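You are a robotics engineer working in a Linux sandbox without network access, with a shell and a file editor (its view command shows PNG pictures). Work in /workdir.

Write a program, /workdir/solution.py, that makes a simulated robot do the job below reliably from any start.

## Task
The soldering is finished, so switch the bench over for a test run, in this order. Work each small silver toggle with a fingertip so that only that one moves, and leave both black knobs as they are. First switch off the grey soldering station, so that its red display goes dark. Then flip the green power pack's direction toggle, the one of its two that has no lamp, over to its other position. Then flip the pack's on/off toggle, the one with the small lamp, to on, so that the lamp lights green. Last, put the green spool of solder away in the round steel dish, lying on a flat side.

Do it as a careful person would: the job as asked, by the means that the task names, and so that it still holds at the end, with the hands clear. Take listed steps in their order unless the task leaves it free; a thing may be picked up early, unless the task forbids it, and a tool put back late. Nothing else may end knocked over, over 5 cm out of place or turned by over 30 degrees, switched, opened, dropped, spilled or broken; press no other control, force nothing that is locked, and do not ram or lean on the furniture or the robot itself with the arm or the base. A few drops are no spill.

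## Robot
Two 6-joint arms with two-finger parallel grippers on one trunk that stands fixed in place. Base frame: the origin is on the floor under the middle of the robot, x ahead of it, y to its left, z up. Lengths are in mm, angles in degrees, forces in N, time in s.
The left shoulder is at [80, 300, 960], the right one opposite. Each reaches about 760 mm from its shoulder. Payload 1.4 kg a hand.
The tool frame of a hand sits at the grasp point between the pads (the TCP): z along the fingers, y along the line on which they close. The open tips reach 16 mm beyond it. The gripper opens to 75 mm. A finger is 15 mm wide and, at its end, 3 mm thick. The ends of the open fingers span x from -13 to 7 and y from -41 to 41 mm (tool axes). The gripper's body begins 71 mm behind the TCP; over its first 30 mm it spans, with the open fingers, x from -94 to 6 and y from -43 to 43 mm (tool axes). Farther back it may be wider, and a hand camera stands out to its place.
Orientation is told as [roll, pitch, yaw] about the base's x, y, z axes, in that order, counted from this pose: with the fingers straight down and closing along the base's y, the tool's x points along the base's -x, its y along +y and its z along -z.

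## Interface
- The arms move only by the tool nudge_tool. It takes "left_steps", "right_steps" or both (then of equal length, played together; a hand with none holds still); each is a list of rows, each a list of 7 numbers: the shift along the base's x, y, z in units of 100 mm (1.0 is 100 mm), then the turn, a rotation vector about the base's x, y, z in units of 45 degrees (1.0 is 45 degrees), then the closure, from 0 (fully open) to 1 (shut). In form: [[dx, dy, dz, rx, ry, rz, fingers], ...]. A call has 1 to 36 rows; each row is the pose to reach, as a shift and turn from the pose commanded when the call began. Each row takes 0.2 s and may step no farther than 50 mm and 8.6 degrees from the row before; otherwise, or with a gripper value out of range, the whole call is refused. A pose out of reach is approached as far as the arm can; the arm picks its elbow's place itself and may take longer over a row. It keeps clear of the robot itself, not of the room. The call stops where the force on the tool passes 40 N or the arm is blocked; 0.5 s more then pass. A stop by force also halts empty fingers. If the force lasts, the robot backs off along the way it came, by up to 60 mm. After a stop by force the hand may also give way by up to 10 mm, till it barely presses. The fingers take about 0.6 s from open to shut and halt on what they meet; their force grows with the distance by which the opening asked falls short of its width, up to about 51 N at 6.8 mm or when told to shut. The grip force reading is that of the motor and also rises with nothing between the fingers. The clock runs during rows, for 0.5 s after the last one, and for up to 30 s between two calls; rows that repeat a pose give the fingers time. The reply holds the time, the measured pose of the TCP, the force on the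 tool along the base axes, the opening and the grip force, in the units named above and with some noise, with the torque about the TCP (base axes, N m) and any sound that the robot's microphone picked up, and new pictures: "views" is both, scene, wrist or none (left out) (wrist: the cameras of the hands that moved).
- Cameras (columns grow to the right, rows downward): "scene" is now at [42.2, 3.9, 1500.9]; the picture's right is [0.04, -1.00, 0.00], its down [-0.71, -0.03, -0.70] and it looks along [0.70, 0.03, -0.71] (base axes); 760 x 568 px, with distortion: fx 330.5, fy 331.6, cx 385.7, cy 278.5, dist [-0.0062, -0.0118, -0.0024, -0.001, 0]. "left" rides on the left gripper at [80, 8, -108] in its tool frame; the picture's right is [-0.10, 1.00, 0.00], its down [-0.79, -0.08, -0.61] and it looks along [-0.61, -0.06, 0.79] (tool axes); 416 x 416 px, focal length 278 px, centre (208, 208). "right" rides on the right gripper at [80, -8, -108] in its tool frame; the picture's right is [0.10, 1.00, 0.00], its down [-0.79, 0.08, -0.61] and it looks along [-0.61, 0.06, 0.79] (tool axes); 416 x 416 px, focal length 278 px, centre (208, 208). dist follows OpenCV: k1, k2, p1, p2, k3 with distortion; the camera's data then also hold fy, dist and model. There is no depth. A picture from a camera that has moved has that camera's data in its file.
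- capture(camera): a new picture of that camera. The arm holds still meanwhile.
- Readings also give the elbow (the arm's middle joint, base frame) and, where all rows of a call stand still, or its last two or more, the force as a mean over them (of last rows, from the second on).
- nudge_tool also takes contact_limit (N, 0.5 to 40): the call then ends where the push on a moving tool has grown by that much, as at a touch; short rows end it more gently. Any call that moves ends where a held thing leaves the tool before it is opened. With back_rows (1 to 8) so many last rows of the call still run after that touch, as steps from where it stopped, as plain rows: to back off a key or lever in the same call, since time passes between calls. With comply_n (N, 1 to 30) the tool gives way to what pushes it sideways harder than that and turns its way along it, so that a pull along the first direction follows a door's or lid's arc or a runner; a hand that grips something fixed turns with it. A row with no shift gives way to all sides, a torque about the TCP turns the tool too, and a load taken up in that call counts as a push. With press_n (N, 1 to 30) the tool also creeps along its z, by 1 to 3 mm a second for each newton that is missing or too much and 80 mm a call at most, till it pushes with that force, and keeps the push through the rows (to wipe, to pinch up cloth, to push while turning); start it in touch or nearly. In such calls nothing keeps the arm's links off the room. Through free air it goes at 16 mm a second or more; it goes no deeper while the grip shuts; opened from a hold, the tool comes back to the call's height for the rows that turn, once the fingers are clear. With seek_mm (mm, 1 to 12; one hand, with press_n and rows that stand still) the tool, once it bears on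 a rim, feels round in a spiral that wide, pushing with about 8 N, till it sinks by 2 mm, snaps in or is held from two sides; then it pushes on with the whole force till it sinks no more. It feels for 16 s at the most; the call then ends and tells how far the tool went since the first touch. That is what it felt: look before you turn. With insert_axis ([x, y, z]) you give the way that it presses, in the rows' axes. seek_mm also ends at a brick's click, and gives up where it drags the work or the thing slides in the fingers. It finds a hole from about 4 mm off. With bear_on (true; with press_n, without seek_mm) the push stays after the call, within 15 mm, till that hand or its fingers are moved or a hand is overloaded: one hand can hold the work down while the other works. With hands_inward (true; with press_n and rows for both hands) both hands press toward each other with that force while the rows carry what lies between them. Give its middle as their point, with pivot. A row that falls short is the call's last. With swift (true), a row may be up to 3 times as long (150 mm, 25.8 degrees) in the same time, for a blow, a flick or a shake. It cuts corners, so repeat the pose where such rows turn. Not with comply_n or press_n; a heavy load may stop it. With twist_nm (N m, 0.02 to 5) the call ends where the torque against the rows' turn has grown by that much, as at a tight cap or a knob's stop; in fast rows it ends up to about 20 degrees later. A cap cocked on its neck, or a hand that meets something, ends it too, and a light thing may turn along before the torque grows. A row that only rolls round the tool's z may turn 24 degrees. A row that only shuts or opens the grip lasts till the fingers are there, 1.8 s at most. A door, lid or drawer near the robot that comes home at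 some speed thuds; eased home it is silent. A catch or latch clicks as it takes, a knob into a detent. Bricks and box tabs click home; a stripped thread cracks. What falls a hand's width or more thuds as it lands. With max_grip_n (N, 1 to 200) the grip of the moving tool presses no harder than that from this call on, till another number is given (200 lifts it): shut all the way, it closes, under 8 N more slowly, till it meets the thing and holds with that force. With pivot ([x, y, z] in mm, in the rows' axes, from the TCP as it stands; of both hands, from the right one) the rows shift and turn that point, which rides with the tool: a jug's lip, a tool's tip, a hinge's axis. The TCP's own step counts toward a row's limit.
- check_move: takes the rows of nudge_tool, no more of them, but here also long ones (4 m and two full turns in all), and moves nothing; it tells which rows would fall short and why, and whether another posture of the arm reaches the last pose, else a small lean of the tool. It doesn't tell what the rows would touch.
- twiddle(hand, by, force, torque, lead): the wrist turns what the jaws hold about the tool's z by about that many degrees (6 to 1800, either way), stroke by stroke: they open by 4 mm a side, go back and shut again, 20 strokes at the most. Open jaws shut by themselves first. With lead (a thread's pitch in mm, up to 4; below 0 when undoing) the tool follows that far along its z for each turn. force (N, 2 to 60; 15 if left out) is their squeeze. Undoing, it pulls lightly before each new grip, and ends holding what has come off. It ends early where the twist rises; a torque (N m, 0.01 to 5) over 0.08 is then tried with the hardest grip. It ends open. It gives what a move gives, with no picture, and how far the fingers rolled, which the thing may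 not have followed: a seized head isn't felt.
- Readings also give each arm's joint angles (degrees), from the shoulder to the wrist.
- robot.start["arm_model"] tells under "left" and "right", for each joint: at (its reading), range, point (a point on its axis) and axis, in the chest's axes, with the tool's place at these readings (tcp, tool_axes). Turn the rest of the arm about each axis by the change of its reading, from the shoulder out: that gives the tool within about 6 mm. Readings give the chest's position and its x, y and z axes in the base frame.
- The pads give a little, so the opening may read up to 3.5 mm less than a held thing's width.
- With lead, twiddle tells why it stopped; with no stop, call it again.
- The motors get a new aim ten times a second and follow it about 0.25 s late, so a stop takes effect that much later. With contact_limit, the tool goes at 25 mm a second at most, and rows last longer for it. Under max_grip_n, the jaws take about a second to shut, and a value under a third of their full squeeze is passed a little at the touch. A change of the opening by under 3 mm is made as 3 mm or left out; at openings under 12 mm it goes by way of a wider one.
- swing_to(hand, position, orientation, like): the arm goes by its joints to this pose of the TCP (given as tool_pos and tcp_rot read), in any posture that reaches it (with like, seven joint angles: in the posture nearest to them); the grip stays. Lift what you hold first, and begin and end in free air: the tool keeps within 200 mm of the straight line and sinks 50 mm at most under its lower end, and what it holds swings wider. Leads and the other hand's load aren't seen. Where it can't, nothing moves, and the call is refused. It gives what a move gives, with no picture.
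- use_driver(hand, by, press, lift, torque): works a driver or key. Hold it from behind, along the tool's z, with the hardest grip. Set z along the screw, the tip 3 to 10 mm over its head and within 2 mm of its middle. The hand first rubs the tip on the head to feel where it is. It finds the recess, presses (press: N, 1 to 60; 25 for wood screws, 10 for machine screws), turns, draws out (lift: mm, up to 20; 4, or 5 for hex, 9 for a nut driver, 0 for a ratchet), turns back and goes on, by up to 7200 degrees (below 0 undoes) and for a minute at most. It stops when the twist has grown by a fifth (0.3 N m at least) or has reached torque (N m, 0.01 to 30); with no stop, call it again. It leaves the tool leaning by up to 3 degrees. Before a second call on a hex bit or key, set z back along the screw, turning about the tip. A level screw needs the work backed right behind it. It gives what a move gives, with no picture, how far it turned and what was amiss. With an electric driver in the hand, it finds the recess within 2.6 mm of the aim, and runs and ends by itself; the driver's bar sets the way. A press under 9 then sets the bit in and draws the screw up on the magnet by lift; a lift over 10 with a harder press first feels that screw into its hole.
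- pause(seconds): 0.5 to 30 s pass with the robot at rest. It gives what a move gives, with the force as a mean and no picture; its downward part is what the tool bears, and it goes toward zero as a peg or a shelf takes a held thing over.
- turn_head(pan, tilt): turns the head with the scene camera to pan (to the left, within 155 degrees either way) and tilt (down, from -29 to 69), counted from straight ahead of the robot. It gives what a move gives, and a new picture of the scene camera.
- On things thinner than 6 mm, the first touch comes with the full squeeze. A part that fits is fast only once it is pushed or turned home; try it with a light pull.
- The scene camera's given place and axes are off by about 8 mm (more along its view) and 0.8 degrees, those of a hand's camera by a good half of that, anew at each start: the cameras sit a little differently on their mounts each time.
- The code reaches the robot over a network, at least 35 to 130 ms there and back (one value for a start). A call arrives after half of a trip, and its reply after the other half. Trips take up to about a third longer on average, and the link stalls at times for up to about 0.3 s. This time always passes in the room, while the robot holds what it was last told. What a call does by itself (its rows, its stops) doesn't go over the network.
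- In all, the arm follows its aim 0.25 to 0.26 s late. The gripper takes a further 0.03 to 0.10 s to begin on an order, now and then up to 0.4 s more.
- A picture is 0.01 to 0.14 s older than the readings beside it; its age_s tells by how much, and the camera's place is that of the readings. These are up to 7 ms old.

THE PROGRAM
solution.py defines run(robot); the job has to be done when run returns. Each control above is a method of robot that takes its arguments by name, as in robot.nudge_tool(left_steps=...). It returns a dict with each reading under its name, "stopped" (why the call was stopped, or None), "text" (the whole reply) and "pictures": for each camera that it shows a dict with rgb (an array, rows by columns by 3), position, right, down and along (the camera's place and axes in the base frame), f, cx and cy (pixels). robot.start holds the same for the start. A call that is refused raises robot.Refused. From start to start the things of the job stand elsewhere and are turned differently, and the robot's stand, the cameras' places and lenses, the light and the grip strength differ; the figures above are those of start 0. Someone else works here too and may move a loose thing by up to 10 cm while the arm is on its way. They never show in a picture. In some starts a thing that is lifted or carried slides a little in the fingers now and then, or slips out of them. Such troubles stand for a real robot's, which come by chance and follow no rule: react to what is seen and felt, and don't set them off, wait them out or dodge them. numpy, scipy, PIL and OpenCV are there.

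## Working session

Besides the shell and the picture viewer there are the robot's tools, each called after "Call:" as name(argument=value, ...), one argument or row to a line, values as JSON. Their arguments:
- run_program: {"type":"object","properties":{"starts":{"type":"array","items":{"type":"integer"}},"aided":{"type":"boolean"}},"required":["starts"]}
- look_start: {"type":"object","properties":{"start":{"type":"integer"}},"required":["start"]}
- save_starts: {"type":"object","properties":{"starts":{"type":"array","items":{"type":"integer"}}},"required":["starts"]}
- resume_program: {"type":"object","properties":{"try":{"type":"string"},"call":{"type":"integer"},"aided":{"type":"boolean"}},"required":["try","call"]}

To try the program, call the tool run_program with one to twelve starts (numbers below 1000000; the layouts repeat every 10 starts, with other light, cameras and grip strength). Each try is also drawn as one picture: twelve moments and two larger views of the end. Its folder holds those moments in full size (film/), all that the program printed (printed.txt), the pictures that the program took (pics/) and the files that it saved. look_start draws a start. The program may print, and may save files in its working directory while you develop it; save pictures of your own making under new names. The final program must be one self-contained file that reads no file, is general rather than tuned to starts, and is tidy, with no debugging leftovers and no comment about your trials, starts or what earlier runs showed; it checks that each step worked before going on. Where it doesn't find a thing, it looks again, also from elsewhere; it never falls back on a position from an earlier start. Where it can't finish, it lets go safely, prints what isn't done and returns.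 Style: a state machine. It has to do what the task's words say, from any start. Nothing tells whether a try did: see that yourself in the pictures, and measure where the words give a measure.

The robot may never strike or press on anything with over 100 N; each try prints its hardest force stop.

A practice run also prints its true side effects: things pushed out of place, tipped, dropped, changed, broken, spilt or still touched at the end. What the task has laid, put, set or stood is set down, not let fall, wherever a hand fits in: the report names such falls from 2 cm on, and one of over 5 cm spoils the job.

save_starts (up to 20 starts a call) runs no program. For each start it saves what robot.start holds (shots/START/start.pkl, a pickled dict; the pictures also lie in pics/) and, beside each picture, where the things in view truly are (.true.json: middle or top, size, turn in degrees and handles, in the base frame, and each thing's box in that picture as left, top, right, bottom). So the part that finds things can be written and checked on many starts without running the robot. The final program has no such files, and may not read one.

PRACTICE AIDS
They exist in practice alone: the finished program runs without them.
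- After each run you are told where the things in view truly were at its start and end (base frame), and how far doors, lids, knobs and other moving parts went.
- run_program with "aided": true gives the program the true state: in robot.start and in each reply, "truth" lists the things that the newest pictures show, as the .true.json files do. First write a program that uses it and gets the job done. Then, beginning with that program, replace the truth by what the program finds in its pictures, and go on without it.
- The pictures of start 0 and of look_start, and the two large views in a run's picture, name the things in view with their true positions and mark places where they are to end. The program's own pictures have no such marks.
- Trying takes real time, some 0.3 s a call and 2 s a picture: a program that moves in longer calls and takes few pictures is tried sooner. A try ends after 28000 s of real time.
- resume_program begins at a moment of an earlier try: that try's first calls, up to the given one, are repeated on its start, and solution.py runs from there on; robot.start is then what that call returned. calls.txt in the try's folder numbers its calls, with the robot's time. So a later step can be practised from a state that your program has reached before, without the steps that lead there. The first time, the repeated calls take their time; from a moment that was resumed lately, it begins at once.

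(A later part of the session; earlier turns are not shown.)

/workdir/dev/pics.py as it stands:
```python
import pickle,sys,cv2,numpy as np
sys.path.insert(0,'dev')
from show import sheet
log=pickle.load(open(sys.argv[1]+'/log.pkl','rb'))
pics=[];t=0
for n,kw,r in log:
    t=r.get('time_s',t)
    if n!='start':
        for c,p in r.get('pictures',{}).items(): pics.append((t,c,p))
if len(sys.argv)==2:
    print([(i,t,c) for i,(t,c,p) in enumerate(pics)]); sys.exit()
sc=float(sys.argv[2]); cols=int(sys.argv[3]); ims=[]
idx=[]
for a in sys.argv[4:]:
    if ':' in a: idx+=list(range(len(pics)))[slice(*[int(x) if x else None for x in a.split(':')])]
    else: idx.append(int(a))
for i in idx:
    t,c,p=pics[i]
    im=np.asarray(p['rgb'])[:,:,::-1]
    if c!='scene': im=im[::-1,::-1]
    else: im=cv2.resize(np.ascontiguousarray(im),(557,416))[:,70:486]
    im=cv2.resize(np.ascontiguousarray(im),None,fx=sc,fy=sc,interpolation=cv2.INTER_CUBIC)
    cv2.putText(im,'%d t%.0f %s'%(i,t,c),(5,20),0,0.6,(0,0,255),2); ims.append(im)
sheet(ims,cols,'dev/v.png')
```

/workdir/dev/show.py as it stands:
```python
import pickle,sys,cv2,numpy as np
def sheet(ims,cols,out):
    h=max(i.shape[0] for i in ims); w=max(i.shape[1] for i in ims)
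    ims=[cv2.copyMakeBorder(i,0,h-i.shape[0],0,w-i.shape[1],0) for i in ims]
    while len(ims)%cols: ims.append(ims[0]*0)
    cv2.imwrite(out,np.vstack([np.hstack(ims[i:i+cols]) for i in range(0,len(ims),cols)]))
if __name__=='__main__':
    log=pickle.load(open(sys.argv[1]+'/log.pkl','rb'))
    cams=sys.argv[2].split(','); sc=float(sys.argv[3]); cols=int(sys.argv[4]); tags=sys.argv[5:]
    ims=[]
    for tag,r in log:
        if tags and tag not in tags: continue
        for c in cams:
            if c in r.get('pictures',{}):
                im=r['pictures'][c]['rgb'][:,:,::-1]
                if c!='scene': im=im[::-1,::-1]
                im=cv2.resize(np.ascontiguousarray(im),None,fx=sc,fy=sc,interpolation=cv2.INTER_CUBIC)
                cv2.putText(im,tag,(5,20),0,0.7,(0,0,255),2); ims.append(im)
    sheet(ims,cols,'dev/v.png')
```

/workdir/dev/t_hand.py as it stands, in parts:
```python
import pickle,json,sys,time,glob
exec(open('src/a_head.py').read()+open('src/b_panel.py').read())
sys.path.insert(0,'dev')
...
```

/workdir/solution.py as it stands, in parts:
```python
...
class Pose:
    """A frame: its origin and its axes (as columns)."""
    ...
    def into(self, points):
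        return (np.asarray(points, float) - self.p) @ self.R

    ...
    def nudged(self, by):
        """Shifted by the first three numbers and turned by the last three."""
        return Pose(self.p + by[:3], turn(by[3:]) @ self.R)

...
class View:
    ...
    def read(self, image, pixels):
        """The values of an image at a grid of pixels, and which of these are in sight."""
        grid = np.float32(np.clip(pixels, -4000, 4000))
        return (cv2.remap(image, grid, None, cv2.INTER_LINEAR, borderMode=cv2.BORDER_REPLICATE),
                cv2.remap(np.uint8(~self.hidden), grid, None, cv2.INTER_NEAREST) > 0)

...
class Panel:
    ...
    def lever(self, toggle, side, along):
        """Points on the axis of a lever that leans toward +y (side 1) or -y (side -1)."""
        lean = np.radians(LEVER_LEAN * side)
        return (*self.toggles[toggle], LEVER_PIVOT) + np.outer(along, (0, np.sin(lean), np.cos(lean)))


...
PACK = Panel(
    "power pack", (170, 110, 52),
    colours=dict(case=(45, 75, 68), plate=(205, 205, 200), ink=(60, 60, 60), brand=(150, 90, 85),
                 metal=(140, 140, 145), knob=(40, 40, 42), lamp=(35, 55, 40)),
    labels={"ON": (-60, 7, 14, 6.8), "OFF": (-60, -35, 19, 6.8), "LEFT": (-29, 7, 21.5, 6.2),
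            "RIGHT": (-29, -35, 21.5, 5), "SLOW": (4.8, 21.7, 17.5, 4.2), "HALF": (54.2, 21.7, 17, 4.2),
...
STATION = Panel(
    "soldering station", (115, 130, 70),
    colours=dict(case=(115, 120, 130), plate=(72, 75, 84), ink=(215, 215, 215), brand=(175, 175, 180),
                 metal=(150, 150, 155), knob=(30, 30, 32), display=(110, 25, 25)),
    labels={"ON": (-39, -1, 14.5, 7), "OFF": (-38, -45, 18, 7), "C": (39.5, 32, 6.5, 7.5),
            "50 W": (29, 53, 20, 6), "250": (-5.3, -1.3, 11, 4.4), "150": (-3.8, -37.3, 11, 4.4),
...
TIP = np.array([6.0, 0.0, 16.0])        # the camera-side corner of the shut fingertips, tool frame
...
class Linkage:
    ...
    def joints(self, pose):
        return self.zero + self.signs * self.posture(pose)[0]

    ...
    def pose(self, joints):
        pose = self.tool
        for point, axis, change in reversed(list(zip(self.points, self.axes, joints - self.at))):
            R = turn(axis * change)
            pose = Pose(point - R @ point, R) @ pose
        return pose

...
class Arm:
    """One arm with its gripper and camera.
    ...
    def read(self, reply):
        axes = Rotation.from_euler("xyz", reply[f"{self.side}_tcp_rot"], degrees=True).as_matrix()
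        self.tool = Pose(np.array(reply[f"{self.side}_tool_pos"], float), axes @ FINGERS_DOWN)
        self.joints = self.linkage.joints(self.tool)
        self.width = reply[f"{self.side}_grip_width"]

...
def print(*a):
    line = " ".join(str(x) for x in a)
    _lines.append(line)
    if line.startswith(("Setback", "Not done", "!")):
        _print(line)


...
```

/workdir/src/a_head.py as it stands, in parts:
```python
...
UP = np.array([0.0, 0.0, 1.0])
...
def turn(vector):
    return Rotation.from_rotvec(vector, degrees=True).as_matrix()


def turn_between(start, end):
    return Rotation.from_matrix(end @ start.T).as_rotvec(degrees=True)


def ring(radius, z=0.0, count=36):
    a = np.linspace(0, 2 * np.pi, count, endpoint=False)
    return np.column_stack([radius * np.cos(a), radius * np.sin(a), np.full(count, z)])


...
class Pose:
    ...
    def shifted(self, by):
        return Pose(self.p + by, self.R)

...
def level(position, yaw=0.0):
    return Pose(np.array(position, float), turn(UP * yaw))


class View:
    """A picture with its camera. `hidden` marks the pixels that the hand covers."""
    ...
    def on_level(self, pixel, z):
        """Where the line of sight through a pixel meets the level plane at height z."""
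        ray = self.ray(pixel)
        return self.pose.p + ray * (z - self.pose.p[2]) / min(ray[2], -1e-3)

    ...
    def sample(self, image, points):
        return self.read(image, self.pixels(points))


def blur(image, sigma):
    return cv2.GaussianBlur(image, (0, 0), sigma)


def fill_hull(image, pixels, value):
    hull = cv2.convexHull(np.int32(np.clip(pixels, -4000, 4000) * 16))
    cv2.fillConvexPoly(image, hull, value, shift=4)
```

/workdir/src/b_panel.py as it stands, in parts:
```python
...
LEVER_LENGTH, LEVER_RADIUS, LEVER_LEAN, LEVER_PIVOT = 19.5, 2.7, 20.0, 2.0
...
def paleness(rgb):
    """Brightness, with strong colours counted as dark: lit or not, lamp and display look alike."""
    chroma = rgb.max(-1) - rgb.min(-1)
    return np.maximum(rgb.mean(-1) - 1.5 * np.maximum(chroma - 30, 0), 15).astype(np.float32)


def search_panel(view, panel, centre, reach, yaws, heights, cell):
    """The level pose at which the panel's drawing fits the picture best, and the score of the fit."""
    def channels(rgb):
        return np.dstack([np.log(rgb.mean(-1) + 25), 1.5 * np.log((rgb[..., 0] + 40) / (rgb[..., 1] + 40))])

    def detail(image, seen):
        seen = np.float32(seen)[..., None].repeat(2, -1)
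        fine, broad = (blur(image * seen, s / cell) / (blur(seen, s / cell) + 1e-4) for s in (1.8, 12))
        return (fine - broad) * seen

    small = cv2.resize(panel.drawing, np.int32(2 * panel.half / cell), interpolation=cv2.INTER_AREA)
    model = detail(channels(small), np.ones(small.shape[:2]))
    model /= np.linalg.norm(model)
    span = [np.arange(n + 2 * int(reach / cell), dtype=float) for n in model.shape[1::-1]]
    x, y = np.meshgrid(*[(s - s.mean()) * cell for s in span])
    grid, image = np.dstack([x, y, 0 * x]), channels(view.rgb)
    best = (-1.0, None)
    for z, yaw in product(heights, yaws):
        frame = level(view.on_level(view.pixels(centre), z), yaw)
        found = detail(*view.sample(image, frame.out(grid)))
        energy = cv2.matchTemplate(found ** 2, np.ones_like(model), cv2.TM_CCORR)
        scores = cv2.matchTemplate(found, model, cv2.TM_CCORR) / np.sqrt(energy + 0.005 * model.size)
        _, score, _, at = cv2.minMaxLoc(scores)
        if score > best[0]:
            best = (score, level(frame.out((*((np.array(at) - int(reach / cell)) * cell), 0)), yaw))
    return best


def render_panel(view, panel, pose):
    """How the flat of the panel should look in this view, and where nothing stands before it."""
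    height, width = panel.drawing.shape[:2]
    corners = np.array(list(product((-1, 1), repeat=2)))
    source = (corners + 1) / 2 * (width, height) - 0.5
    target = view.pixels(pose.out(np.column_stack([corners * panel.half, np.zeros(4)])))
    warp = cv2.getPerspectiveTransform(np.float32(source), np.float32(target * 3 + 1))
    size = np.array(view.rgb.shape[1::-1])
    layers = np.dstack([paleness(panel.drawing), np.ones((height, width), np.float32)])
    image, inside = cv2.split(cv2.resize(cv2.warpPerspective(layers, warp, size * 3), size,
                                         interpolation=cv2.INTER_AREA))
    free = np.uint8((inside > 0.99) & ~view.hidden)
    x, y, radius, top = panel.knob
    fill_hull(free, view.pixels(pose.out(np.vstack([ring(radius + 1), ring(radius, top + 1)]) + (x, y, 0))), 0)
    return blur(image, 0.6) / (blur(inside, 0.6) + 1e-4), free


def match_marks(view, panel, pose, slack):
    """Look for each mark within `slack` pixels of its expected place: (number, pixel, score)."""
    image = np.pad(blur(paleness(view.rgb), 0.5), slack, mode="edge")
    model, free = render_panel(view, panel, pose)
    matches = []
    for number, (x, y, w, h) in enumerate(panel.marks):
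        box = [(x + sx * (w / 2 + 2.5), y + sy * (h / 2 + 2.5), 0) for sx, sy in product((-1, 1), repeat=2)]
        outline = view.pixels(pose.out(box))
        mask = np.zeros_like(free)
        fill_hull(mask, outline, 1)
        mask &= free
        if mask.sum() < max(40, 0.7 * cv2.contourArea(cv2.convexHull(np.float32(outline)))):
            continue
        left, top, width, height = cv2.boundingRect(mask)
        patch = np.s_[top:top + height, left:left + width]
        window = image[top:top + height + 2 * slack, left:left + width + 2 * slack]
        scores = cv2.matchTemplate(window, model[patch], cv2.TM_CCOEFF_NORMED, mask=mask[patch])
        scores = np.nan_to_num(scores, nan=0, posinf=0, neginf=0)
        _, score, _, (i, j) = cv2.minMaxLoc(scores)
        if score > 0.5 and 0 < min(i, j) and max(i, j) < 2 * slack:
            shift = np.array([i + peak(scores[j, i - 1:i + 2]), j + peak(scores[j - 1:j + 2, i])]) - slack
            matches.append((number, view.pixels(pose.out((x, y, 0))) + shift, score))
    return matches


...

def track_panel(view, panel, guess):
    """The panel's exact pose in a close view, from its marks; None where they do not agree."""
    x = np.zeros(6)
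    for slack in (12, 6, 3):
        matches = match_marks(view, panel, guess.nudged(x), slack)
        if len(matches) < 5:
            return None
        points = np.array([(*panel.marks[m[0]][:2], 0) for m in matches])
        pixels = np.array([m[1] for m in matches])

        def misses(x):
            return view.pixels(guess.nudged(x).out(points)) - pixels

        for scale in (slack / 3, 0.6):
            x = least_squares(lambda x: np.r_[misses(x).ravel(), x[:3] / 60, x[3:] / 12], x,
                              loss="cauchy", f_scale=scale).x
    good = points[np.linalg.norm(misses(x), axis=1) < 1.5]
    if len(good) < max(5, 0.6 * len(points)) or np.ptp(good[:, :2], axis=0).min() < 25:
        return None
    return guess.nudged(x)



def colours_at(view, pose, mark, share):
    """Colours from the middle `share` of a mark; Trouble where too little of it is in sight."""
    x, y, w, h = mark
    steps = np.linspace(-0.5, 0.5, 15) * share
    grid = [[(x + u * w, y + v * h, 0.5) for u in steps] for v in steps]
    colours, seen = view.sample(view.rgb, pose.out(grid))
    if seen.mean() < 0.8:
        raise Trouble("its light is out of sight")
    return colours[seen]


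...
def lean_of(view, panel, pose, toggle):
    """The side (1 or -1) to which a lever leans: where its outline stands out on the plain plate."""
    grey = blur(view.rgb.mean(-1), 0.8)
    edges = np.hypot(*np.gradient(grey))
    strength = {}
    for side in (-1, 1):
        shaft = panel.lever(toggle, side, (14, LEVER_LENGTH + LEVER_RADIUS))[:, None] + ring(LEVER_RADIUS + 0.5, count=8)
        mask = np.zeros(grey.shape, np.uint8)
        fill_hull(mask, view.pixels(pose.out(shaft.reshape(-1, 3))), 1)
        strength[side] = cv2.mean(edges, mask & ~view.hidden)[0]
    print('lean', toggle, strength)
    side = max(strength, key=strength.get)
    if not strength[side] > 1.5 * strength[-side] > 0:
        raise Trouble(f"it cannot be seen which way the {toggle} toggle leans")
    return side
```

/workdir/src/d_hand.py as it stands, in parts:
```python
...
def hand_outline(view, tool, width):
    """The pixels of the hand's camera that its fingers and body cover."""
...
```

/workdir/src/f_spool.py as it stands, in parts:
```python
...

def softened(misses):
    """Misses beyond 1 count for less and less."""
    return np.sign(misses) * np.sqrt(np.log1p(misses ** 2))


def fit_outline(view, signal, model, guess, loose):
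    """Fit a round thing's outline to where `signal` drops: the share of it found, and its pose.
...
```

View /workdir/dev/v1.png

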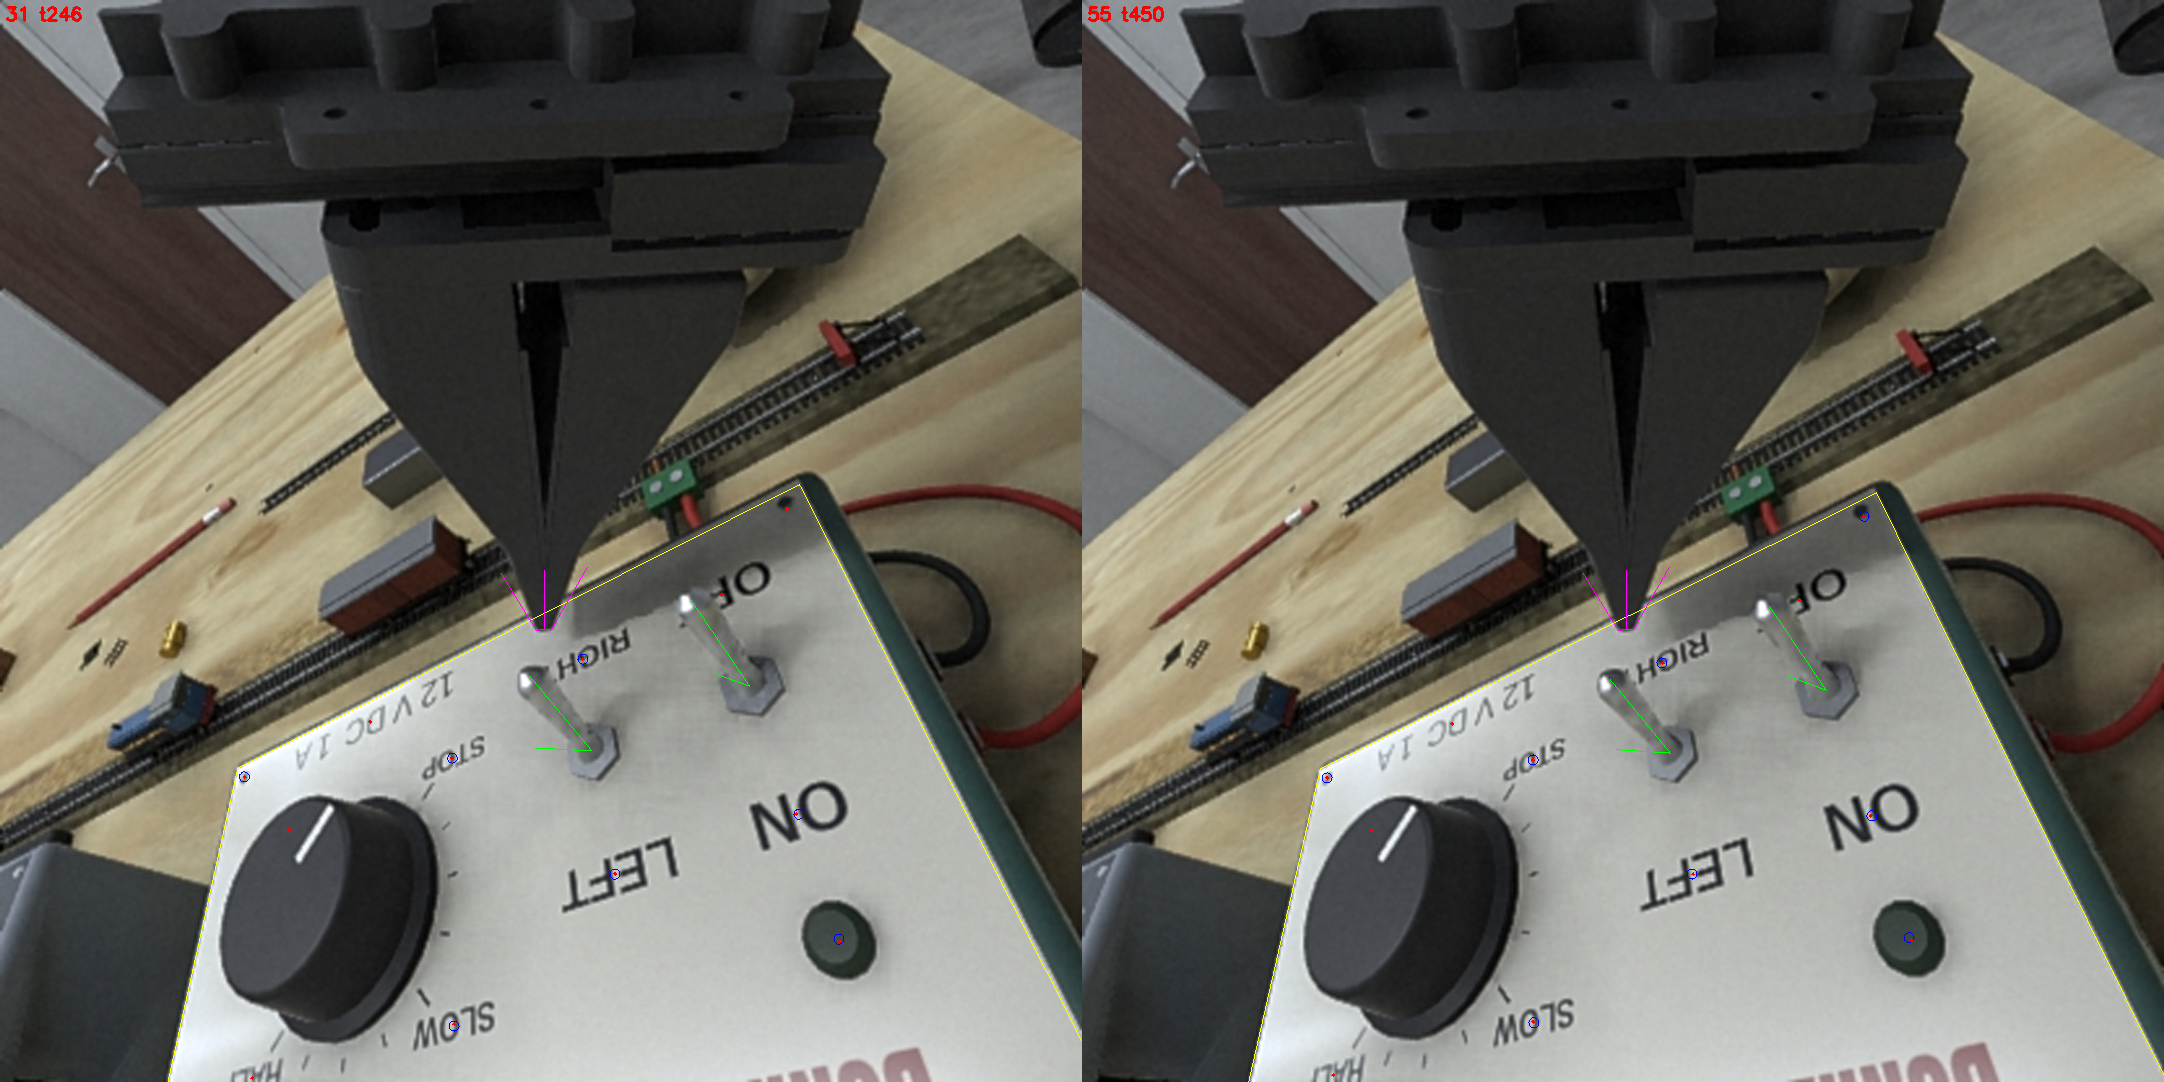

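```bash
cd /workdir && cat > dev/t_strokes.py <<'F'
import pickle,sys,glob
sys.path.insert(0,'dev'); sys.path.insert(0,'.')
from solution import *
from builtins import print
out=[]
for run in sorted(sum([glob.glob('runs/'+a) for a in sys.argv[1:]],[])):
    try: log=pickle.load(open(run+'/log.pkl','rb'))
    except Exception: continue
    class R: start=log[0][2]
    try: arm=Arm(R,'left')
    except Exception: continue
    cur=None; pose=None
    for n,kw,r in log[1:]:
        if n=='note':
            a=r['note']
            if a[0]=='pose': P=PACK if a[1]==PACK.name else STATION; pose=Pose(a[2],a[3])
            continue
        if 'left_tool_pos' not in r: continue
        t0,j0=arm.tool,arm.joints; arm.read(r)
        if n!='nudge_tool' or 'left_steps' not in kw or pose is None: continue
        row=np.array(kw['left_steps'][-1]); d=arm.linkage.joints(t0.nudged(np.r_[row[:3]*100,row[3:6]*45]))-j0
        sweep=np.abs(d[1:]).max()<0.03 and abs(d[0])>0.05
        if sweep and cur is None:
            w=arm.width if arm.width>5 else 0
            f=TIP-(0,np.sign(t0.R[2,1])*(w/2+1.5)*bool(w),0)
            tip=pose.into(t0.out(f))
            if tip[2]>30: continue
            tg=min(P.toggles,key=lambda k:abs(P.toggles[k][0]-tip[0]))
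            side=-np.sign(tip[1]-P.toggles[tg][1]); res=[]
            for ball in (P.lever(tg,-side,[19.5])[0],np.array([*P.toggles[tg],21.5])):
                best=None
                for s in np.arange(0,40,.25):
                    t=arm.linkage.pose(j0+np.sign(d[0])*np.eye(6)[0]*np.degrees(s/620))
                    q=t.into(pose.out(ball))
                    if best is None or abs(q[0]-8.7)<best[0]: best=(abs(q[0]-8.7),(q[1]-f[1])*-np.sign(t.R[2,1]),16-q[2],pose.into(t.out(f)))
                res+= [best[1],best[2]]
            cur=dict(s='%s %-5s %-9s side %2d w%2.0f dip %4.0f h %4.1f past %4.1f| under %5.1f back %5.1f -> under %5.1f back %5.1f'%(run[5:],P.name[:5],tg,side,w,np.degrees(np.arcsin(-pose.R[:,2]@t0.R[:,2])),tip[2],best[3][0]-P.toggles[tg][0],*res),n=0,click=0,z0=t0.p[2])
        if sweep and cur is not None:
            cur['n']+=1
            if not cur['click']: cur['dz']=arm.tool.p[2]-cur['z0']
            if 'click' in r['text']: cur['click']=cur['n']
        elif cur is not None:
            print(cur['s'],'dz %4.1f'%cur['dz'],'CLICK %d'%cur['click'] if cur['click'] else 'miss'); cur=None
F
python3 dev/t_strokes.py '00[5-9]_*' '01*' | sort -k2,3 -s
```

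```text
Traceback (most recent call last):
  File "/workdir/dev/t_strokes.py", line 26, in <module>
    tip=pose.into(t0.out(f))
  File "/workdir/solution.py", line 47, in into
    return (np.asarray(points, float) - self.p) @ self.R
            ~~~~~~~~~~~~~~~~~~~~~~~~~~^~~~~~~~
numpy._core._exceptions._UFuncNoLoopError: ufunc 'subtract' did not contain a loop with signature matching types (dtype('float64'), dtype('<U4')) -> None
```

```bash
cd /workdir && python3 dev/t_strokes.py '00[7-9]_*' '01*' 2>&1 | sort -k2,3 -s | cut -c1-170
```

```text
    tip=pose.into(t0.out(f))
            ~~~~~~~~~~~~~~~~~~~~~~~~~~^~~~~~~~
  File "/workdir/dev/t_strokes.py", line 26, in <module>
  File "/workdir/solution.py", line 47, in into
Traceback (most recent call last):
numpy._core._exceptions._UFuncNoLoopError: ufunc 'subtract' did not contain a loop with signature matching types (dtype('float64'), dtype('<U4')) -> None
```

```bash
cd /workdir && sed -i "s/if a\[0\]=='pose': P=/if a[0]=='pose' and len(a)==4 and isinstance(a[1],str) and not isinstance(a[2],str): P=/" dev/t_strokes.py && python3 dev/t_strokes.py '00[7-9]_*' '01*' 2>&1 | sort -k2,3 -s | cut -c1-170
```

```text
010_start2 power direction side  1 w 0 dip   52 h 11.4 past  9.0| under  -1.4 back  10.6 -> under   1.0 back  13.7 dz  3.0 CLICK 1
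015_start20 power direction side  1 w 0 dip   58 h  8.8 past 10.3| under   0.5 back  13.5 -> under   2.5 back  15.8 dz  0.3 CLICK 1
015_start21 power direction side  1 w 0 dip   55 h 10.6 past 11.6| under   1.6 back  12.8 -> under   3.6 back  15.3 dz  7.4 miss
015_start21 power direction side  1 w 0 dip   55 h 12.3 past  9.3| under   0.7 back  10.1 -> under   2.7 back  12.6 dz  3.3 miss
015_start21 power direction side  1 w 0 dip   55 h 12.5 past  9.7| under   1.1 back  10.2 -> under   3.1 back  12.8 dz  3.6 miss
015_start22 power direction side  1 w 0 dip   52 h 10.1 past  9.2| under  -1.9 back  11.8 -> under   0.5 back  14.8 dz -0.1 CLICK 2
015_start23 power direction side  1 w 0 dip   63 h  8.7 past 10.1| under   1.8 back  14.2 -> under   3.1 back  16.3 dz  1.4 CLICK 2
015_start24 power direction side  1 w 0 dip   59 h 12.6 past  7.8| under   0.3 back   9.4 -> under   2.1 back  11.8 dz -1.5 CLICK 1
015_start25 power direction side  1 w 0 dip   58 h 12.2 past  7.9| under   0.4 back  10.0 -> under   1.8 back  12.3 dz -1.7 CLICK 2
010_start2 power power     side  1 w 0 dip   49 h 10.0 past  8.1| under  -3.5 back  10.4 -> under  -1.3 back  13.7 dz  1.6 CLICK 1
015_start20 power power     side  1 w 0 dip   55 h 12.5 past 10.2| under   1.7 back  10.0 -> under   3.6 back  12.5 dz -1.8 CLICK 2
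015_start22 power power     side  1 w 0 dip   48 h 12.7 past  9.3| under  -0.9 back   9.1 -> under   1.3 back  12.5 dz -1.3 CLICK 2
015_start23 power power     side  1 w 0 dip   61 h 10.9 past  7.7| under   0.2 back  10.9 -> under   1.6 back  13.0 dz  0.9 miss
015_start23 power power     side  1 w 0 dip   61 h 11.2 past  9.2| under   1.6 back  11.4 -> under   2.9 back  13.5 dz  1.1 miss
015_start23 power power     side  1 w 0 dip   61 h 12.2 past 10.1| under   2.8 back  10.9 -> under   4.2 back  13.1 dz  1.2 miss
015_start23 power power     side  1 w 0 dip   61 h  9.9 past  9.8| under   1.5 back  12.8 -> under   2.9 back  14.9 dz  1.5 CLICK 2
015_start23 power power     side  1 w 0 dip   61 h 12.1 past  9.7| under   2.5 back  10.8 -> under   3.8 back  12.9 dz -0.1 miss
015_start23 power power     side  1 w 0 dip   61 h 12.2 past 10.4| under   3.1 back  11.0 -> under   4.5 back  13.1 dz  0.5 miss
015_start24 power power     side  1 w 0 dip   56 h 12.3 past  9.6| under   1.0 back  10.3 -> under   2.8 back  12.9 dz  0.6 miss
015_start24 power power     side  1 w 0 dip   56 h 12.4 past  9.9| under   1.3 back  10.4 -> under   3.1 back  13.0 dz -0.3 CLICK 2
015_start25 power power     side  1 w 0 dip   56 h 12.6 past  8.4| under   0.3 back   9.6 -> under   1.9 back  12.0 dz -0.1 CLICK 2
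010_start2 solde power     side -1 w75 dip   -0 h 19.5 past  3.1| under  -1.4 back   5.3 -> under  -3.3 back   2.9 dz  3.1 CLICK 1
015_start20 solde power     side -1 w75 dip    4 h 16.6 past  7.1| under  -3.4 back   9.0 -> under  -5.1 back   7.5 dz  1.2 CLICK 2
015_start21 solde power     side -1 w75 dip    3 h 18.8 past  9.8| under  -0.9 back  12.1 -> under  -2.1 back  10.0 dz  1.1 CLICK 2
015_start22 solde power     side -1 w75 dip   -0 h 16.6 past  3.8| under  -4.3 back   6.0 -> under  -6.1 back   3.6 dz -0.7 CLICK 2
015_start23 solde power     side -1 w 0 dip   26 h 15.5 past  7.9| under  -0.3 back  10.4 -> under  -1.9 back   9.7 dz -1.0 CLICK 2
015_start24 solde power     side -1 w75 dip    6 h 15.6 past  8.2| under  -3.9 back  10.3 -> under  -5.4 back   8.8 dz  0.4 CLICK 1
015_start25 solde power     side -1 w75 dip   13 h 15.3 past  6.6| under  -2.7 back   9.1 -> under  -4.0 back   7.8 dz  1.1 CLICK 2
```

```bash
cd /workdir && cp -r src src_015 && python3 - <<'E'
import re
def sub(path, old, new, count=1):
    s=open(path).read()
    assert old in s, (path, old)
    open(path,'w').write(s.replace(old,new,count))

p='src/b_panel.py'
s=open(p).read()
a=s.index('def search_panel'); b=s.index('def render_panel')
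s=s[:a]+'''def search_panel(view, panel, frames, reach, cell):
    """Slide the panel's drawing over each frame's plane. Gives (score, pose) for each, the best first."""
    def channels(rgb):
        return np.dstack([np.log(rgb.mean(-1) + 25), 1.5 * np.log((rgb[..., 0] + 40) / (rgb[..., 1] + 40))])

    def detail(image, seen):
        seen = np.float32(seen)[..., None].repeat(2, -1)
        fine, broad = (blur(image * seen, s / cell) / (blur(seen, s / cell) + 1e-4) for s in (1.8, 12))
        return (fine - broad) * seen

    small = cv2.resize(panel.drawing, np.int32(2 * panel.half / cell), interpolation=cv2.INTER_AREA)
    model = detail(channels(small), np.ones(small.shape[:2]))
    model /= np.linalg.norm(model)
    steps = int(reach / cell)
    x, y = np.meshgrid(*[(np.arange(n + 2 * steps) - (n - 1) / 2 - steps) * cell for n in model.shape[1::-1]])
    grid, image, fits = np.dstack([x, y, 0 * x]), channels(view.rgb), []
    for frame in frames:
        found = detail(*view.sample(image, frame.out(grid)))
        energy = cv2.matchTemplate(found ** 2, np.ones_like(model), cv2.TM_CCORR)
        scores = cv2.matchTemplate(found, model, cv2.TM_CCORR) / np.sqrt(energy + 0.005 * model.size)
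        _, score, _, at = cv2.minMaxLoc(scores)
        fits.append((score, frame @ level((*(np.array(at) - steps) * cell, 0))))
    return sorted(fits, key=lambda fit: -fit[0])


def spot_panel(view, panel, near, heights):
    """The rough, level pose of a panel in a view of the whole bench; or None."""
    def frames(place, heights, yaws):
        return [level(view.on_level(view.pixels(place), z), yaw) for z, yaw in product(heights, yaws)]

    _, rough = search_panel(view, panel, frames(near, heights, range(0, 360, 10)), 420, 4)[0]
    if len(heights) > 1:
        heights = rough.p[2] + np.arange(-40, 41, 10)
    score, pose = search_panel(view, panel, frames(rough.p, heights, rough.yaw + np.arange(-8, 9, 2)), 30, 2)[0]
    return pose if score > 0.35 else None


'''+s[b:]
a=s.index('def track_panel'); b=s.index('def colours_at')
s=s[:a]+'''def track_panel(view, panel, guess, tilt):
    """The panel's exact pose in a close view, from its marks; None where they do not agree.

    `tilt` tells by how many degrees the guess may well be turned.
    """
    x = np.zeros(6)
    for slack in (12, 6, 3):
        matches = match_marks(view, panel, guess.nudged(x), slack)
        if len(matches) < 4:
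            return None
        points, pixels = map(np.array, zip(*matches))

        def misses(x):
            return view.pixels(guess.nudged(x).out(points)) - pixels

        for scale in (slack / 3, 0.6):
            x = least_squares(lambda x: np.r_[softened(misses(x).ravel() / scale), x[:3] / 30, x[3:] / tilt], x).x
    good = points[np.linalg.norm(misses(x), axis=1) < 1.5]
    if len(good) < max(5, 0.6 * len(points)) or np.ptp(good[:, :2], axis=0).min() < 25:
        return None
    return guess.nudged(x)


def find_panel(view, panel, guess, tilt):
    """The panel's exact pose in a close view where the guess may be some centimetres off; or None."""
    frames = [Pose(view.pose.p + (guess.p - view.pose.p) * farther, turn(UP * yaw) @ guess.R)
              for farther in np.geomspace(0.8, 1.25, 11) for yaw in np.linspace(-1.5, 1.5, 5) * tilt]
    rough = [pose for _, pose in search_panel(view, panel, frames, 60, 2)[:4]]
    return next(filter(None, (track_panel(view, panel, pose, tilt) for pose in [*rough, guess])), None)


'''+s[b:]
s=s.replace('''    """Look for each mark within `slack` pixels of its expected place: (number, pixel, score)."""''','''    """Look for each mark within `slack` pixels of its expected place. Gives (point, pixel) pairs."""''')
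s=s.replace("for number, (x, y, w, h) in enumerate(panel.marks):","for x, y, w, h in panel.marks:")
s=s.replace("matches.append((number, view.pixels(pose.out((x, y, 0))) + shift, score))","matches.append(((x, y, 0), view.pixels(pose.out((x, y, 0))) + shift))")
s=s.replace("    print('lean', toggle, strength)\n","")
open(p,'w').write(s)

sub('src/f_spool.py','''def softened(misses):
    """Misses beyond 1 count for less and less."""
    return np.sign(misses) * np.sqrt(np.log1p(misses ** 2))


''','')
sub('src/a_head.py','''def fill_hull(''','''def softened(misses):
    """Misses beyond 1 count for less and less."""
    return np.sign(misses) * np.sqrt(np.log1p(misses ** 2))


def fill_hull(''')
E
cat > dev/t_track.py <<'F'
import pickle,sys,glob,time
sys.path.insert(0,'dev'); sys.path.insert(0,'.')
exec(''.join(open(f).read() for f in sorted(glob.glob('src/[a-f]_*.py'))))
np.set_printoptions(precision=1,suppress=True,linewidth=200)
def dataset(pats):
    out=[]
    for run in sorted(sum([glob.glob('runs/'+a) for a in pats],[])):
        log=pickle.load(open(run+'/log.pkl','rb'))
        class R: start=log[0][2]
        arm=Arm(R,'left'); k=-1; last=None; cal=False
        for i,(n,kw,r) in enumerate(log[1:],1):
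            if n=='note':
                a=r['note']
                if a[0]=='mount' and a[1]=='left': arm.mount=Pose(a[2],a[3]); cal=True
                if a[0]=='pose': last=(PACK if a[1]==PACK.name else STATION,Pose(a[2],a[3]))
                continue
            if 'left_tool_pos' in r: arm.read(r)
            for c,p in r.get('pictures',{}).items():
                k+=1
                if c!='left' or not cal: continue
                v=View(p,arm.tool@arm.mount); v.hidden=hand_outline(v,arm.tool,arm.width)
                nx=log[i+1][2].get('note') if i+1<len(log) else None
                got=(PACK if nx[1]==PACK.name else STATION,Pose(nx[2],nx[3])) if nx and nx[0]=='pose' else None
                P=got[0] if got else last[0]
                if last is None or last[0] is not P: continue
                out.append((run[5:],k,v,P,last[1],got and got[1],arm.tool))
    return out
if __name__=='__main__':
    bad=0; D=dataset(sys.argv[1:]); t0=time.time()
    for run,k,v,P,guess,old,tool in D:
        pose=find_panel(v,P,guess,2.0)
        tg=(*P.toggles['power'],15)
        n=len(match_marks(v,P,pose,3)) if pose else 0
        d=(pose.out(tg)-old.out(tg)) if pose and old else None
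        if pose is None or old is None or np.abs(d).max()>1.0 or n<7: print(run,k,P.name[:5],'marks',n,'vs old',d,'vs guess',pose and (pose.out(tg)-guess.out(tg), turn_between(guess.R,pose.R)))
        bad+=pose is None
    print(len(D),'failed',bad,(time.time()-t0)/len(D))
F
python3 dev/t_track.py '010*' '015*'
```

```text
010_start2 7 solde marks 6 vs old [ 0. -0. -0.] vs guess (array([ 0.9,  2.1, -0.1]), array([-0.3,  0.2,  0.6]))
015_start20 5 solde marks 0 vs old None vs guess None
015_start20 10 solde marks 6 vs old [-0. -0.  0.] vs guess (array([0.2, 0.7, 0.3]), array([ 0.1, -0.2,  0.1]))
015_start21 4 solde marks 7 vs old None vs guess (array([-2.8,  3.4, -4.5]), array([-0.1,  1. , -0.2]))
015_start21 7 solde marks 7 vs old None vs guess (array([ 6.9, -0.7, 16.6]), array([-1.4, -2.2, -0.1]))
015_start21 13 solde marks 6 vs old [-0. -0.  0.] vs guess (array([ 8.1, -2.7, -1.6]), array([-0.1, -0.1, -0.2]))
015_start21 14 solde marks 6 vs old [-0.  -0.1  0. ] vs guess (array([-6.3,  4.2, -3. ]), array([-0.3, -0.1, -0.2]))
015_start21 15 solde marks 6 vs old [ 0.  0. -0.] vs guess (array([-6.4,  2. , -0.2]), array([-0.1,  0.1,  0.1]))
015_start21 21 power marks 9 vs old None vs guess (array([-17.7,   0.6, -13.2]), array([-1.2,  0.9, -0.1]))
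015_start21 24 power marks 10 vs old None vs guess (array([-7.5, -2.3, -8.9]), array([-0.6,  1. , -0.2]))
015_start21 40 power marks 10 vs old None vs guess (array([-7.9, -1.3, -8.8]), array([-0.6,  1.1, -0.2]))
015_start21 48 power marks 10 vs old None vs guess (array([-7.1, -2.9, -9.5]), array([-0.8,  1. , -0. ]))
015_start22 6 solde marks 5 vs old [-0. -0.  0.] vs guess (array([0.1, 1.6, 0. ]), array([-0.4, -0.3, -0.5]))
015_start22 7 solde marks 0 vs old None vs guess None
015_start22 10 solde marks 8 vs old [ 1.5 -0.2 -0.8] vs guess (array([ 4.4, -6.9,  7.6]), array([-1.8, -1.2, -2.3]))
015_start22 11 solde marks 0 vs old None vs guess None
015_start22 15 solde marks 6 vs old [ 0.  -0.1  0. ] vs guess (array([ 0.9,  1.1, -1.1]), array([-0.2, -0.4, -0.2]))
015_start22 16 solde marks 6 vs old [-0. -0.  0.] vs guess (array([-0.4,  1.8,  1.2]), array([-0.4,  0.9,  0.9]))
015_start22 19 power marks 8 vs old None vs guess (array([-5.5,  2.9, -3.1]), array([-0.4, -0.8, -0.3]))
015_start23 7 solde marks 11 vs old [-1.1  0.3  0.8] vs guess (array([4.8, 2.9, 0.3]), array([0.8, 0.2, 0.5]))
015_start25 6 solde marks 6 vs old [ 0.  0. -0.] vs guess (array([-0.8, -0.5,  0.8]), array([0.1, 0.2, 0.3]))
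153 failed 3 0.6163711002449584
```

```bash
cd /workdir && python3 dev/t_over.py runs/015_start22 1.2 3 6 10 15 && cp dev/v.png dev/v1.png; python3 dev/pics.py runs/015_start22 1.2 3 7 11 && cp dev/v.png dev/v2.png; python3 dev/pics.py runs/015_start20 1.2 3 5 && python3 -c "
import cv2,numpy as np
a,b,c=[cv2.imread('dev/'+n) for n in ('v1.png','v2.png','v.png')]
h=a.shape[0]; b=b[:, :2*h]; c=c[:, :h]
cv2.imwrite('dev/v.png',np.vstack([a[:,:3*h],np.hstack([b,c])]))"
```

```text
(no output)
```

View /workdir/dev/v.png

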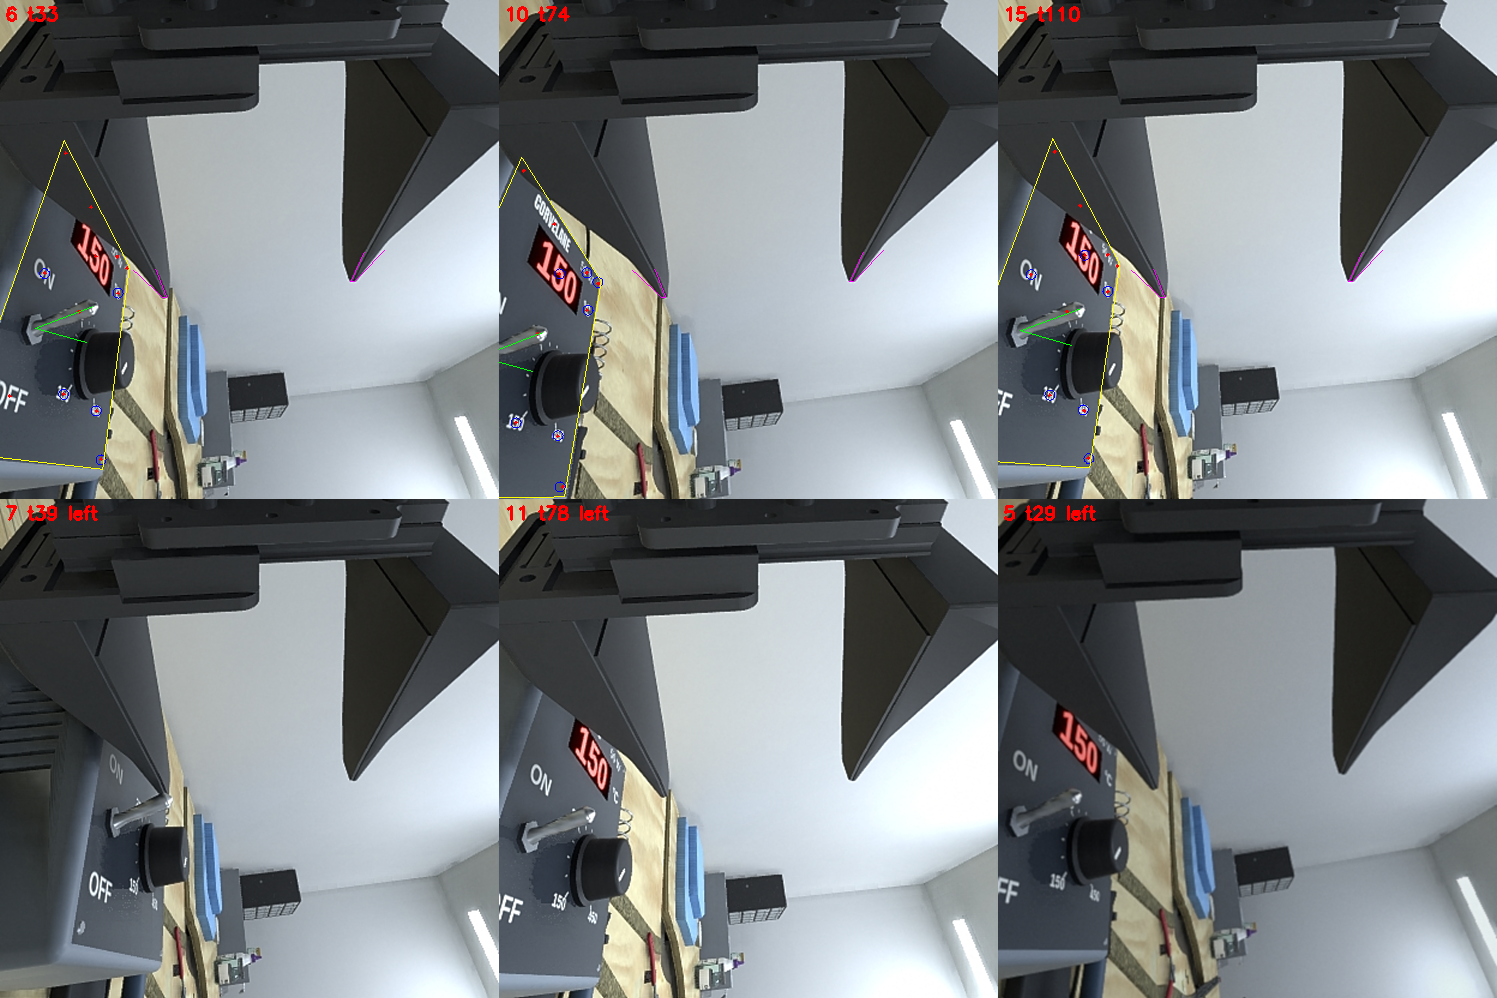

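```bash
cd /workdir && cat > dev/t_dense.py <<'F'
import sys; sys.path.insert(0,'dev')
from t_track import *
from scipy.ndimage import map_coordinates
from show import sheet

def detail(image, seen, fine, broad):
    seen = np.float32(seen)
    a, b = (blur(image * seen, s) / (blur(seen, s) + 1e-4) for s in (fine, broad))
    return (a - b) * seen

def render(view, panel, pose):
    model, free = render_panel(view, panel, pose)
    for toggle in panel.toggles:
        for side in (-1, 1):
            fill_hull(free, view.pixels(pose.out((panel.lever(toggle, side, (2, LEVER_LENGTH + 3))[:, None] + ring(3.5, count=8)).reshape(-1, 3))), 0)
    return model, free

def dense(view, panel, pose, tilt, dbg=False):
    image = np.log(paleness(view.rgb) + 20)
    guess, x = pose, np.zeros(6)
    for sigma in (3.0, 1.6, 0.9):
        pose = guess.nudged(x)
        model, free = render(view, panel, pose)
        rows, columns = np.nonzero(cv2.erode(free, np.ones((3, 3)), borderValue=0))
        if len(rows) < 1000: return 0, None
        wanted = detail(np.log(model + 20), free, sigma, 3.5 * sigma)
        found = detail(image, free, sigma * 0.9, 3.5 * sigma)
        keep = np.argsort(-blur(np.abs(wanted), sigma)[rows, columns])[:len(rows) // 2][::max(1, len(rows) // 6000)]
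        rows, columns = rows[keep], columns[keep]
        rays = np.column_stack([(np.column_stack([columns, rows]) - view.centre) / view.focal, np.ones(len(rows))]) @ view.pose.R.T @ pose.R
        eye = pose.into(view.pose.p)
        points = eye - rays * eye[2] / rays[:, 2:]
        w = wanted[rows, columns]; w = w / w.std()
        def values(x):
            v = map_coordinates(found, view.pixels(guess.nudged(x).out(points)).T[::-1], order=1)
            return v / (v.std() + 1e-3)
        x = least_squares(lambda x: np.r_[softened(values(x) - w) / sigma / 2, x[:3] / 30, x[3:] / tilt], x, max_nfev=12, x_scale=1.0).x
    if dbg: return np.mean(values(x) * w), guess.nudged(x), wanted, found
    return np.mean(values(x) * w), guess.nudged(x)

if __name__=='__main__':
    D=dataset(sys.argv[1:]); t0=time.time(); res=[]; rng=np.random.default_rng(0)
    for run,k,v,P,guess,old,tool in D:
        frames = [Pose(v.pose.p + (guess.p - v.pose.p) * f, turn(UP * yaw) @ guess.R) for f in np.geomspace(0.8, 1.25, 11) for yaw in (-3,0,3)]
        rough = search_panel(v, P, frames, 60, 2)[0][1]
        s,pose=dense(v,P,rough,2.0)
        wrong=max(dense(v,P,rough.shifted(rough.R@turn(UP*rng.uniform(0,360))[:,0]*rng.uniform(10,45)),2.0)+(0,) for _ in range(1))
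        tg=(*P.toggles['power'],15)
        d=(pose.out(tg)-old.out(tg)) if pose and old else np.full(3,np.nan)
        wd=np.linalg.norm(wrong[1].out(tg)-pose.out(tg)) if wrong[1] and pose else 99
        res.append((P is PACK,s,*d,wrong[0],wd))
        if not np.abs(d).max()<1.5 or s<0.55: print(run,k,P.name[:5],'%.2f'%s,d)
    res=np.array(res,float); np.set_printoptions(precision=2)
    for q in (0,1):
        r=res[res[:,0]==q]; print(len(r),'score',np.percentile(r[:,1],[0,5,50]),'bias',np.nanmean(r[:,2:5],0),'sd',np.nanstd(r[:,2:5],0),'wrong',np.sort(r[r[:,6]>3,5])[-6:])
    print((time.time()-t0)/len(D))
F
python3 dev/t_dense.py '010*' '015*'
```

```text
010_start2 5 solde 0.42 [ 7.4  0.3 -3.5]
010_start2 8 solde 0.58 [ 11.    5.3 -10.1]
010_start2 10 power 0.62 [ 0.3 -1.3 -3.1]
010_start2 12 power 0.12 [-1.9  0.9  4.9]
010_start2 13 power 0.28 [-4.7 -0.2  1.9]
010_start2 14 power 0.37 [-3.   0.6  1.9]
010_start2 15 power 0.36 [-5.2  1.7 10. ]
010_start2 18 power 0.37 [-3.6  0.6  1.5]
015_start20 4 solde 0.54 [ 5.9  0.2 -3.6]
015_start20 5 solde 0.66 [nan nan nan]
015_start20 7 solde 0.77 [ 5.1  0.7 -4. ]
015_start20 8 solde 0.61 [-0.4 -2.1  2.3]
015_start20 11 solde 0.63 [ 2.3  0.4 -1.2]
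015_start20 12 solde 0.72 [ 4.7  2.3 -4.9]
015_start20 14 power 0.35 [-1.3  3.   6.2]
015_start20 17 power 0.84 [-1.6  0.4  1.9]
015_start20 18 power 0.49 [-3.1  2.   6.8]
015_start20 20 power 0.50 [-2.3  1.3  4. ]
015_start21 4 solde 0.58 [nan nan nan]
015_start21 7 solde 0.35 [nan nan nan]
015_start21 12 solde 0.71 [ 4.8  0.2 -3.1]
015_start21 13 solde 0.66 [ 3.9  1.8 -2.9]
015_start21 16 solde 0.66 [ 3.1  0.9 -1.5]
015_start21 19 solde 0.70 [ 5.5  1.3 -4.6]
015_start21 21 power 0.83 [nan nan nan]
015_start21 23 power 0.86 [-4.2  1.6  3.5]
015_start21 24 power 0.26 [nan nan nan]
015_start21 27 power 0.70 [-7.1  3.8  6. ]
015_start21 28 power 0.68 [-1.3  0.8  2.7]
015_start21 33 power 0.73 [-9.9  4.7  9.2]
015_start21 34 power 0.82 [-0.7  0.6  1.8]
015_start21 39 power 0.61 [-12.    4.4  11.3]
015_start21 40 power 0.57 [nan nan nan]
015_start21 42 power 0.75 [-5.7  3.2  5.6]
015_start21 43 power 0.69 [-1.4  1.1  3.1]
015_start21 47 power 0.68 [-10.4   4.5  10.5]
015_start21 48 power 0.69 [nan nan nan]
015_start21 51 power 0.67 [-9.4  3.6  7.5]
015_start21 52 power 0.58 [-1.6  0.6  2. ]
015_start21 55 power 0.59 [-1.   0.8  1.5]
015_start22 5 solde 0.47 [-1.8 -3.7  1.5]
015_start22 7 solde 0.56 [nan nan nan]
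015_start22 9 solde 0.40 [ 7.9  6.1 -8.5]
015_start22 10 solde 0.49 [ 3.  -2.5 -1.1]
015_start22 11 solde 0.61 [nan nan nan]
015_start22 13 solde 0.40 [ 10.4   3.9 -10.5]
015_start22 14 solde 0.40 [ 2.  -2.6 -0.3]
015_start22 16 solde 0.54 [ 2.3  0.5 -1. ]
015_start22 17 solde 0.64 [ 3.3  2.8 -3.4]
015_start22 19 power 0.76 [nan nan nan]
015_start22 21 power 0.81 [-1.7  0.8  1.9]
015_start22 24 power 0.03 [-1.1 -0.2  3.2]
015_start22 26 power 0.39 [-3.4  2.1  7.5]
015_start22 28 power 0.45 [-2.9  1.9  4.3]
015_start22 29 power 0.37 [-7.1  0.7  4.3]
015_start23 4 solde 0.52 [ 2.7  1.2 -2.5]
015_start23 9 power 0.81 [-0.1  0.5  2. ]
015_start23 12 power 0.80 [ 1.8 -0.3 -2.1]
015_start23 17 power 0.83 [ 1.4 -0.3 -1.7]
015_start23 21 power 0.83 [ 1.3 -0.  -1.6]
015_start23 25 power 0.83 [ 1.3 -0.2 -1.8]
015_start23 27 power 0.64 [-6.6  0.6  5.5]
015_start23 28 power 0.78 [-0.9  1.   2.8]
015_start23 31 power 0.77 [ 1.8 -0.2 -1.7]
015_start23 35 power 0.76 [ 1.6 -0.1 -1.7]
015_start23 39 power 0.77 [ 1.8 -0.1 -1.8]
015_start23 41 power 0.59 [-6.7  1.4  6.5]
015_start24 5 solde 0.60 [ 3.3  1.  -2.7]
015_start24 8 solde 0.66 [ 5.7  2.7 -5.5]
015_start24 10 power 0.82 [-0.6  0.9  3.1]
015_start24 14 power 0.74 [-2.9  0.8  3. ]
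015_start24 15 power 0.80 [-1.4  1.1  3.5]
015_start24 17 power 0.28 [-3.4  1.8  5.4]
015_start24 18 power 0.58 [-3.6  1.6  3.2]
015_start24 19 power 0.81 [-1.3  0.8  3.3]
015_start24 22 power 0.50 [-4.1  0.9  3.1]
015_start25 5 solde 0.78 [-1.6 -0.9  1.6]
015_start25 10 power 0.80 [-0.4  0.9  2.1]
015_start25 13 power 0.67 [-3.3  0.8  3.6]
015_start25 14 power 0.82 [-1.   0.8  2.4]
015_start25 17 power 0.66 [-3.4  1.1  3.9]
48 score [0.35 0.4  0.65] bias [ 2.17  0.48 -1.64] sd [3.08 1.78 2.85] wrong [0.1  0.1  0.11 0.13 0.19 0.23]
105 score [0.03 0.35 0.8 ] bias [-1.51  0.65  1.88] sd [2.6  1.06 2.73] wrong [0.21 0.24 0.27 0.27 0.28 0.33]
0.6001440013935363
```

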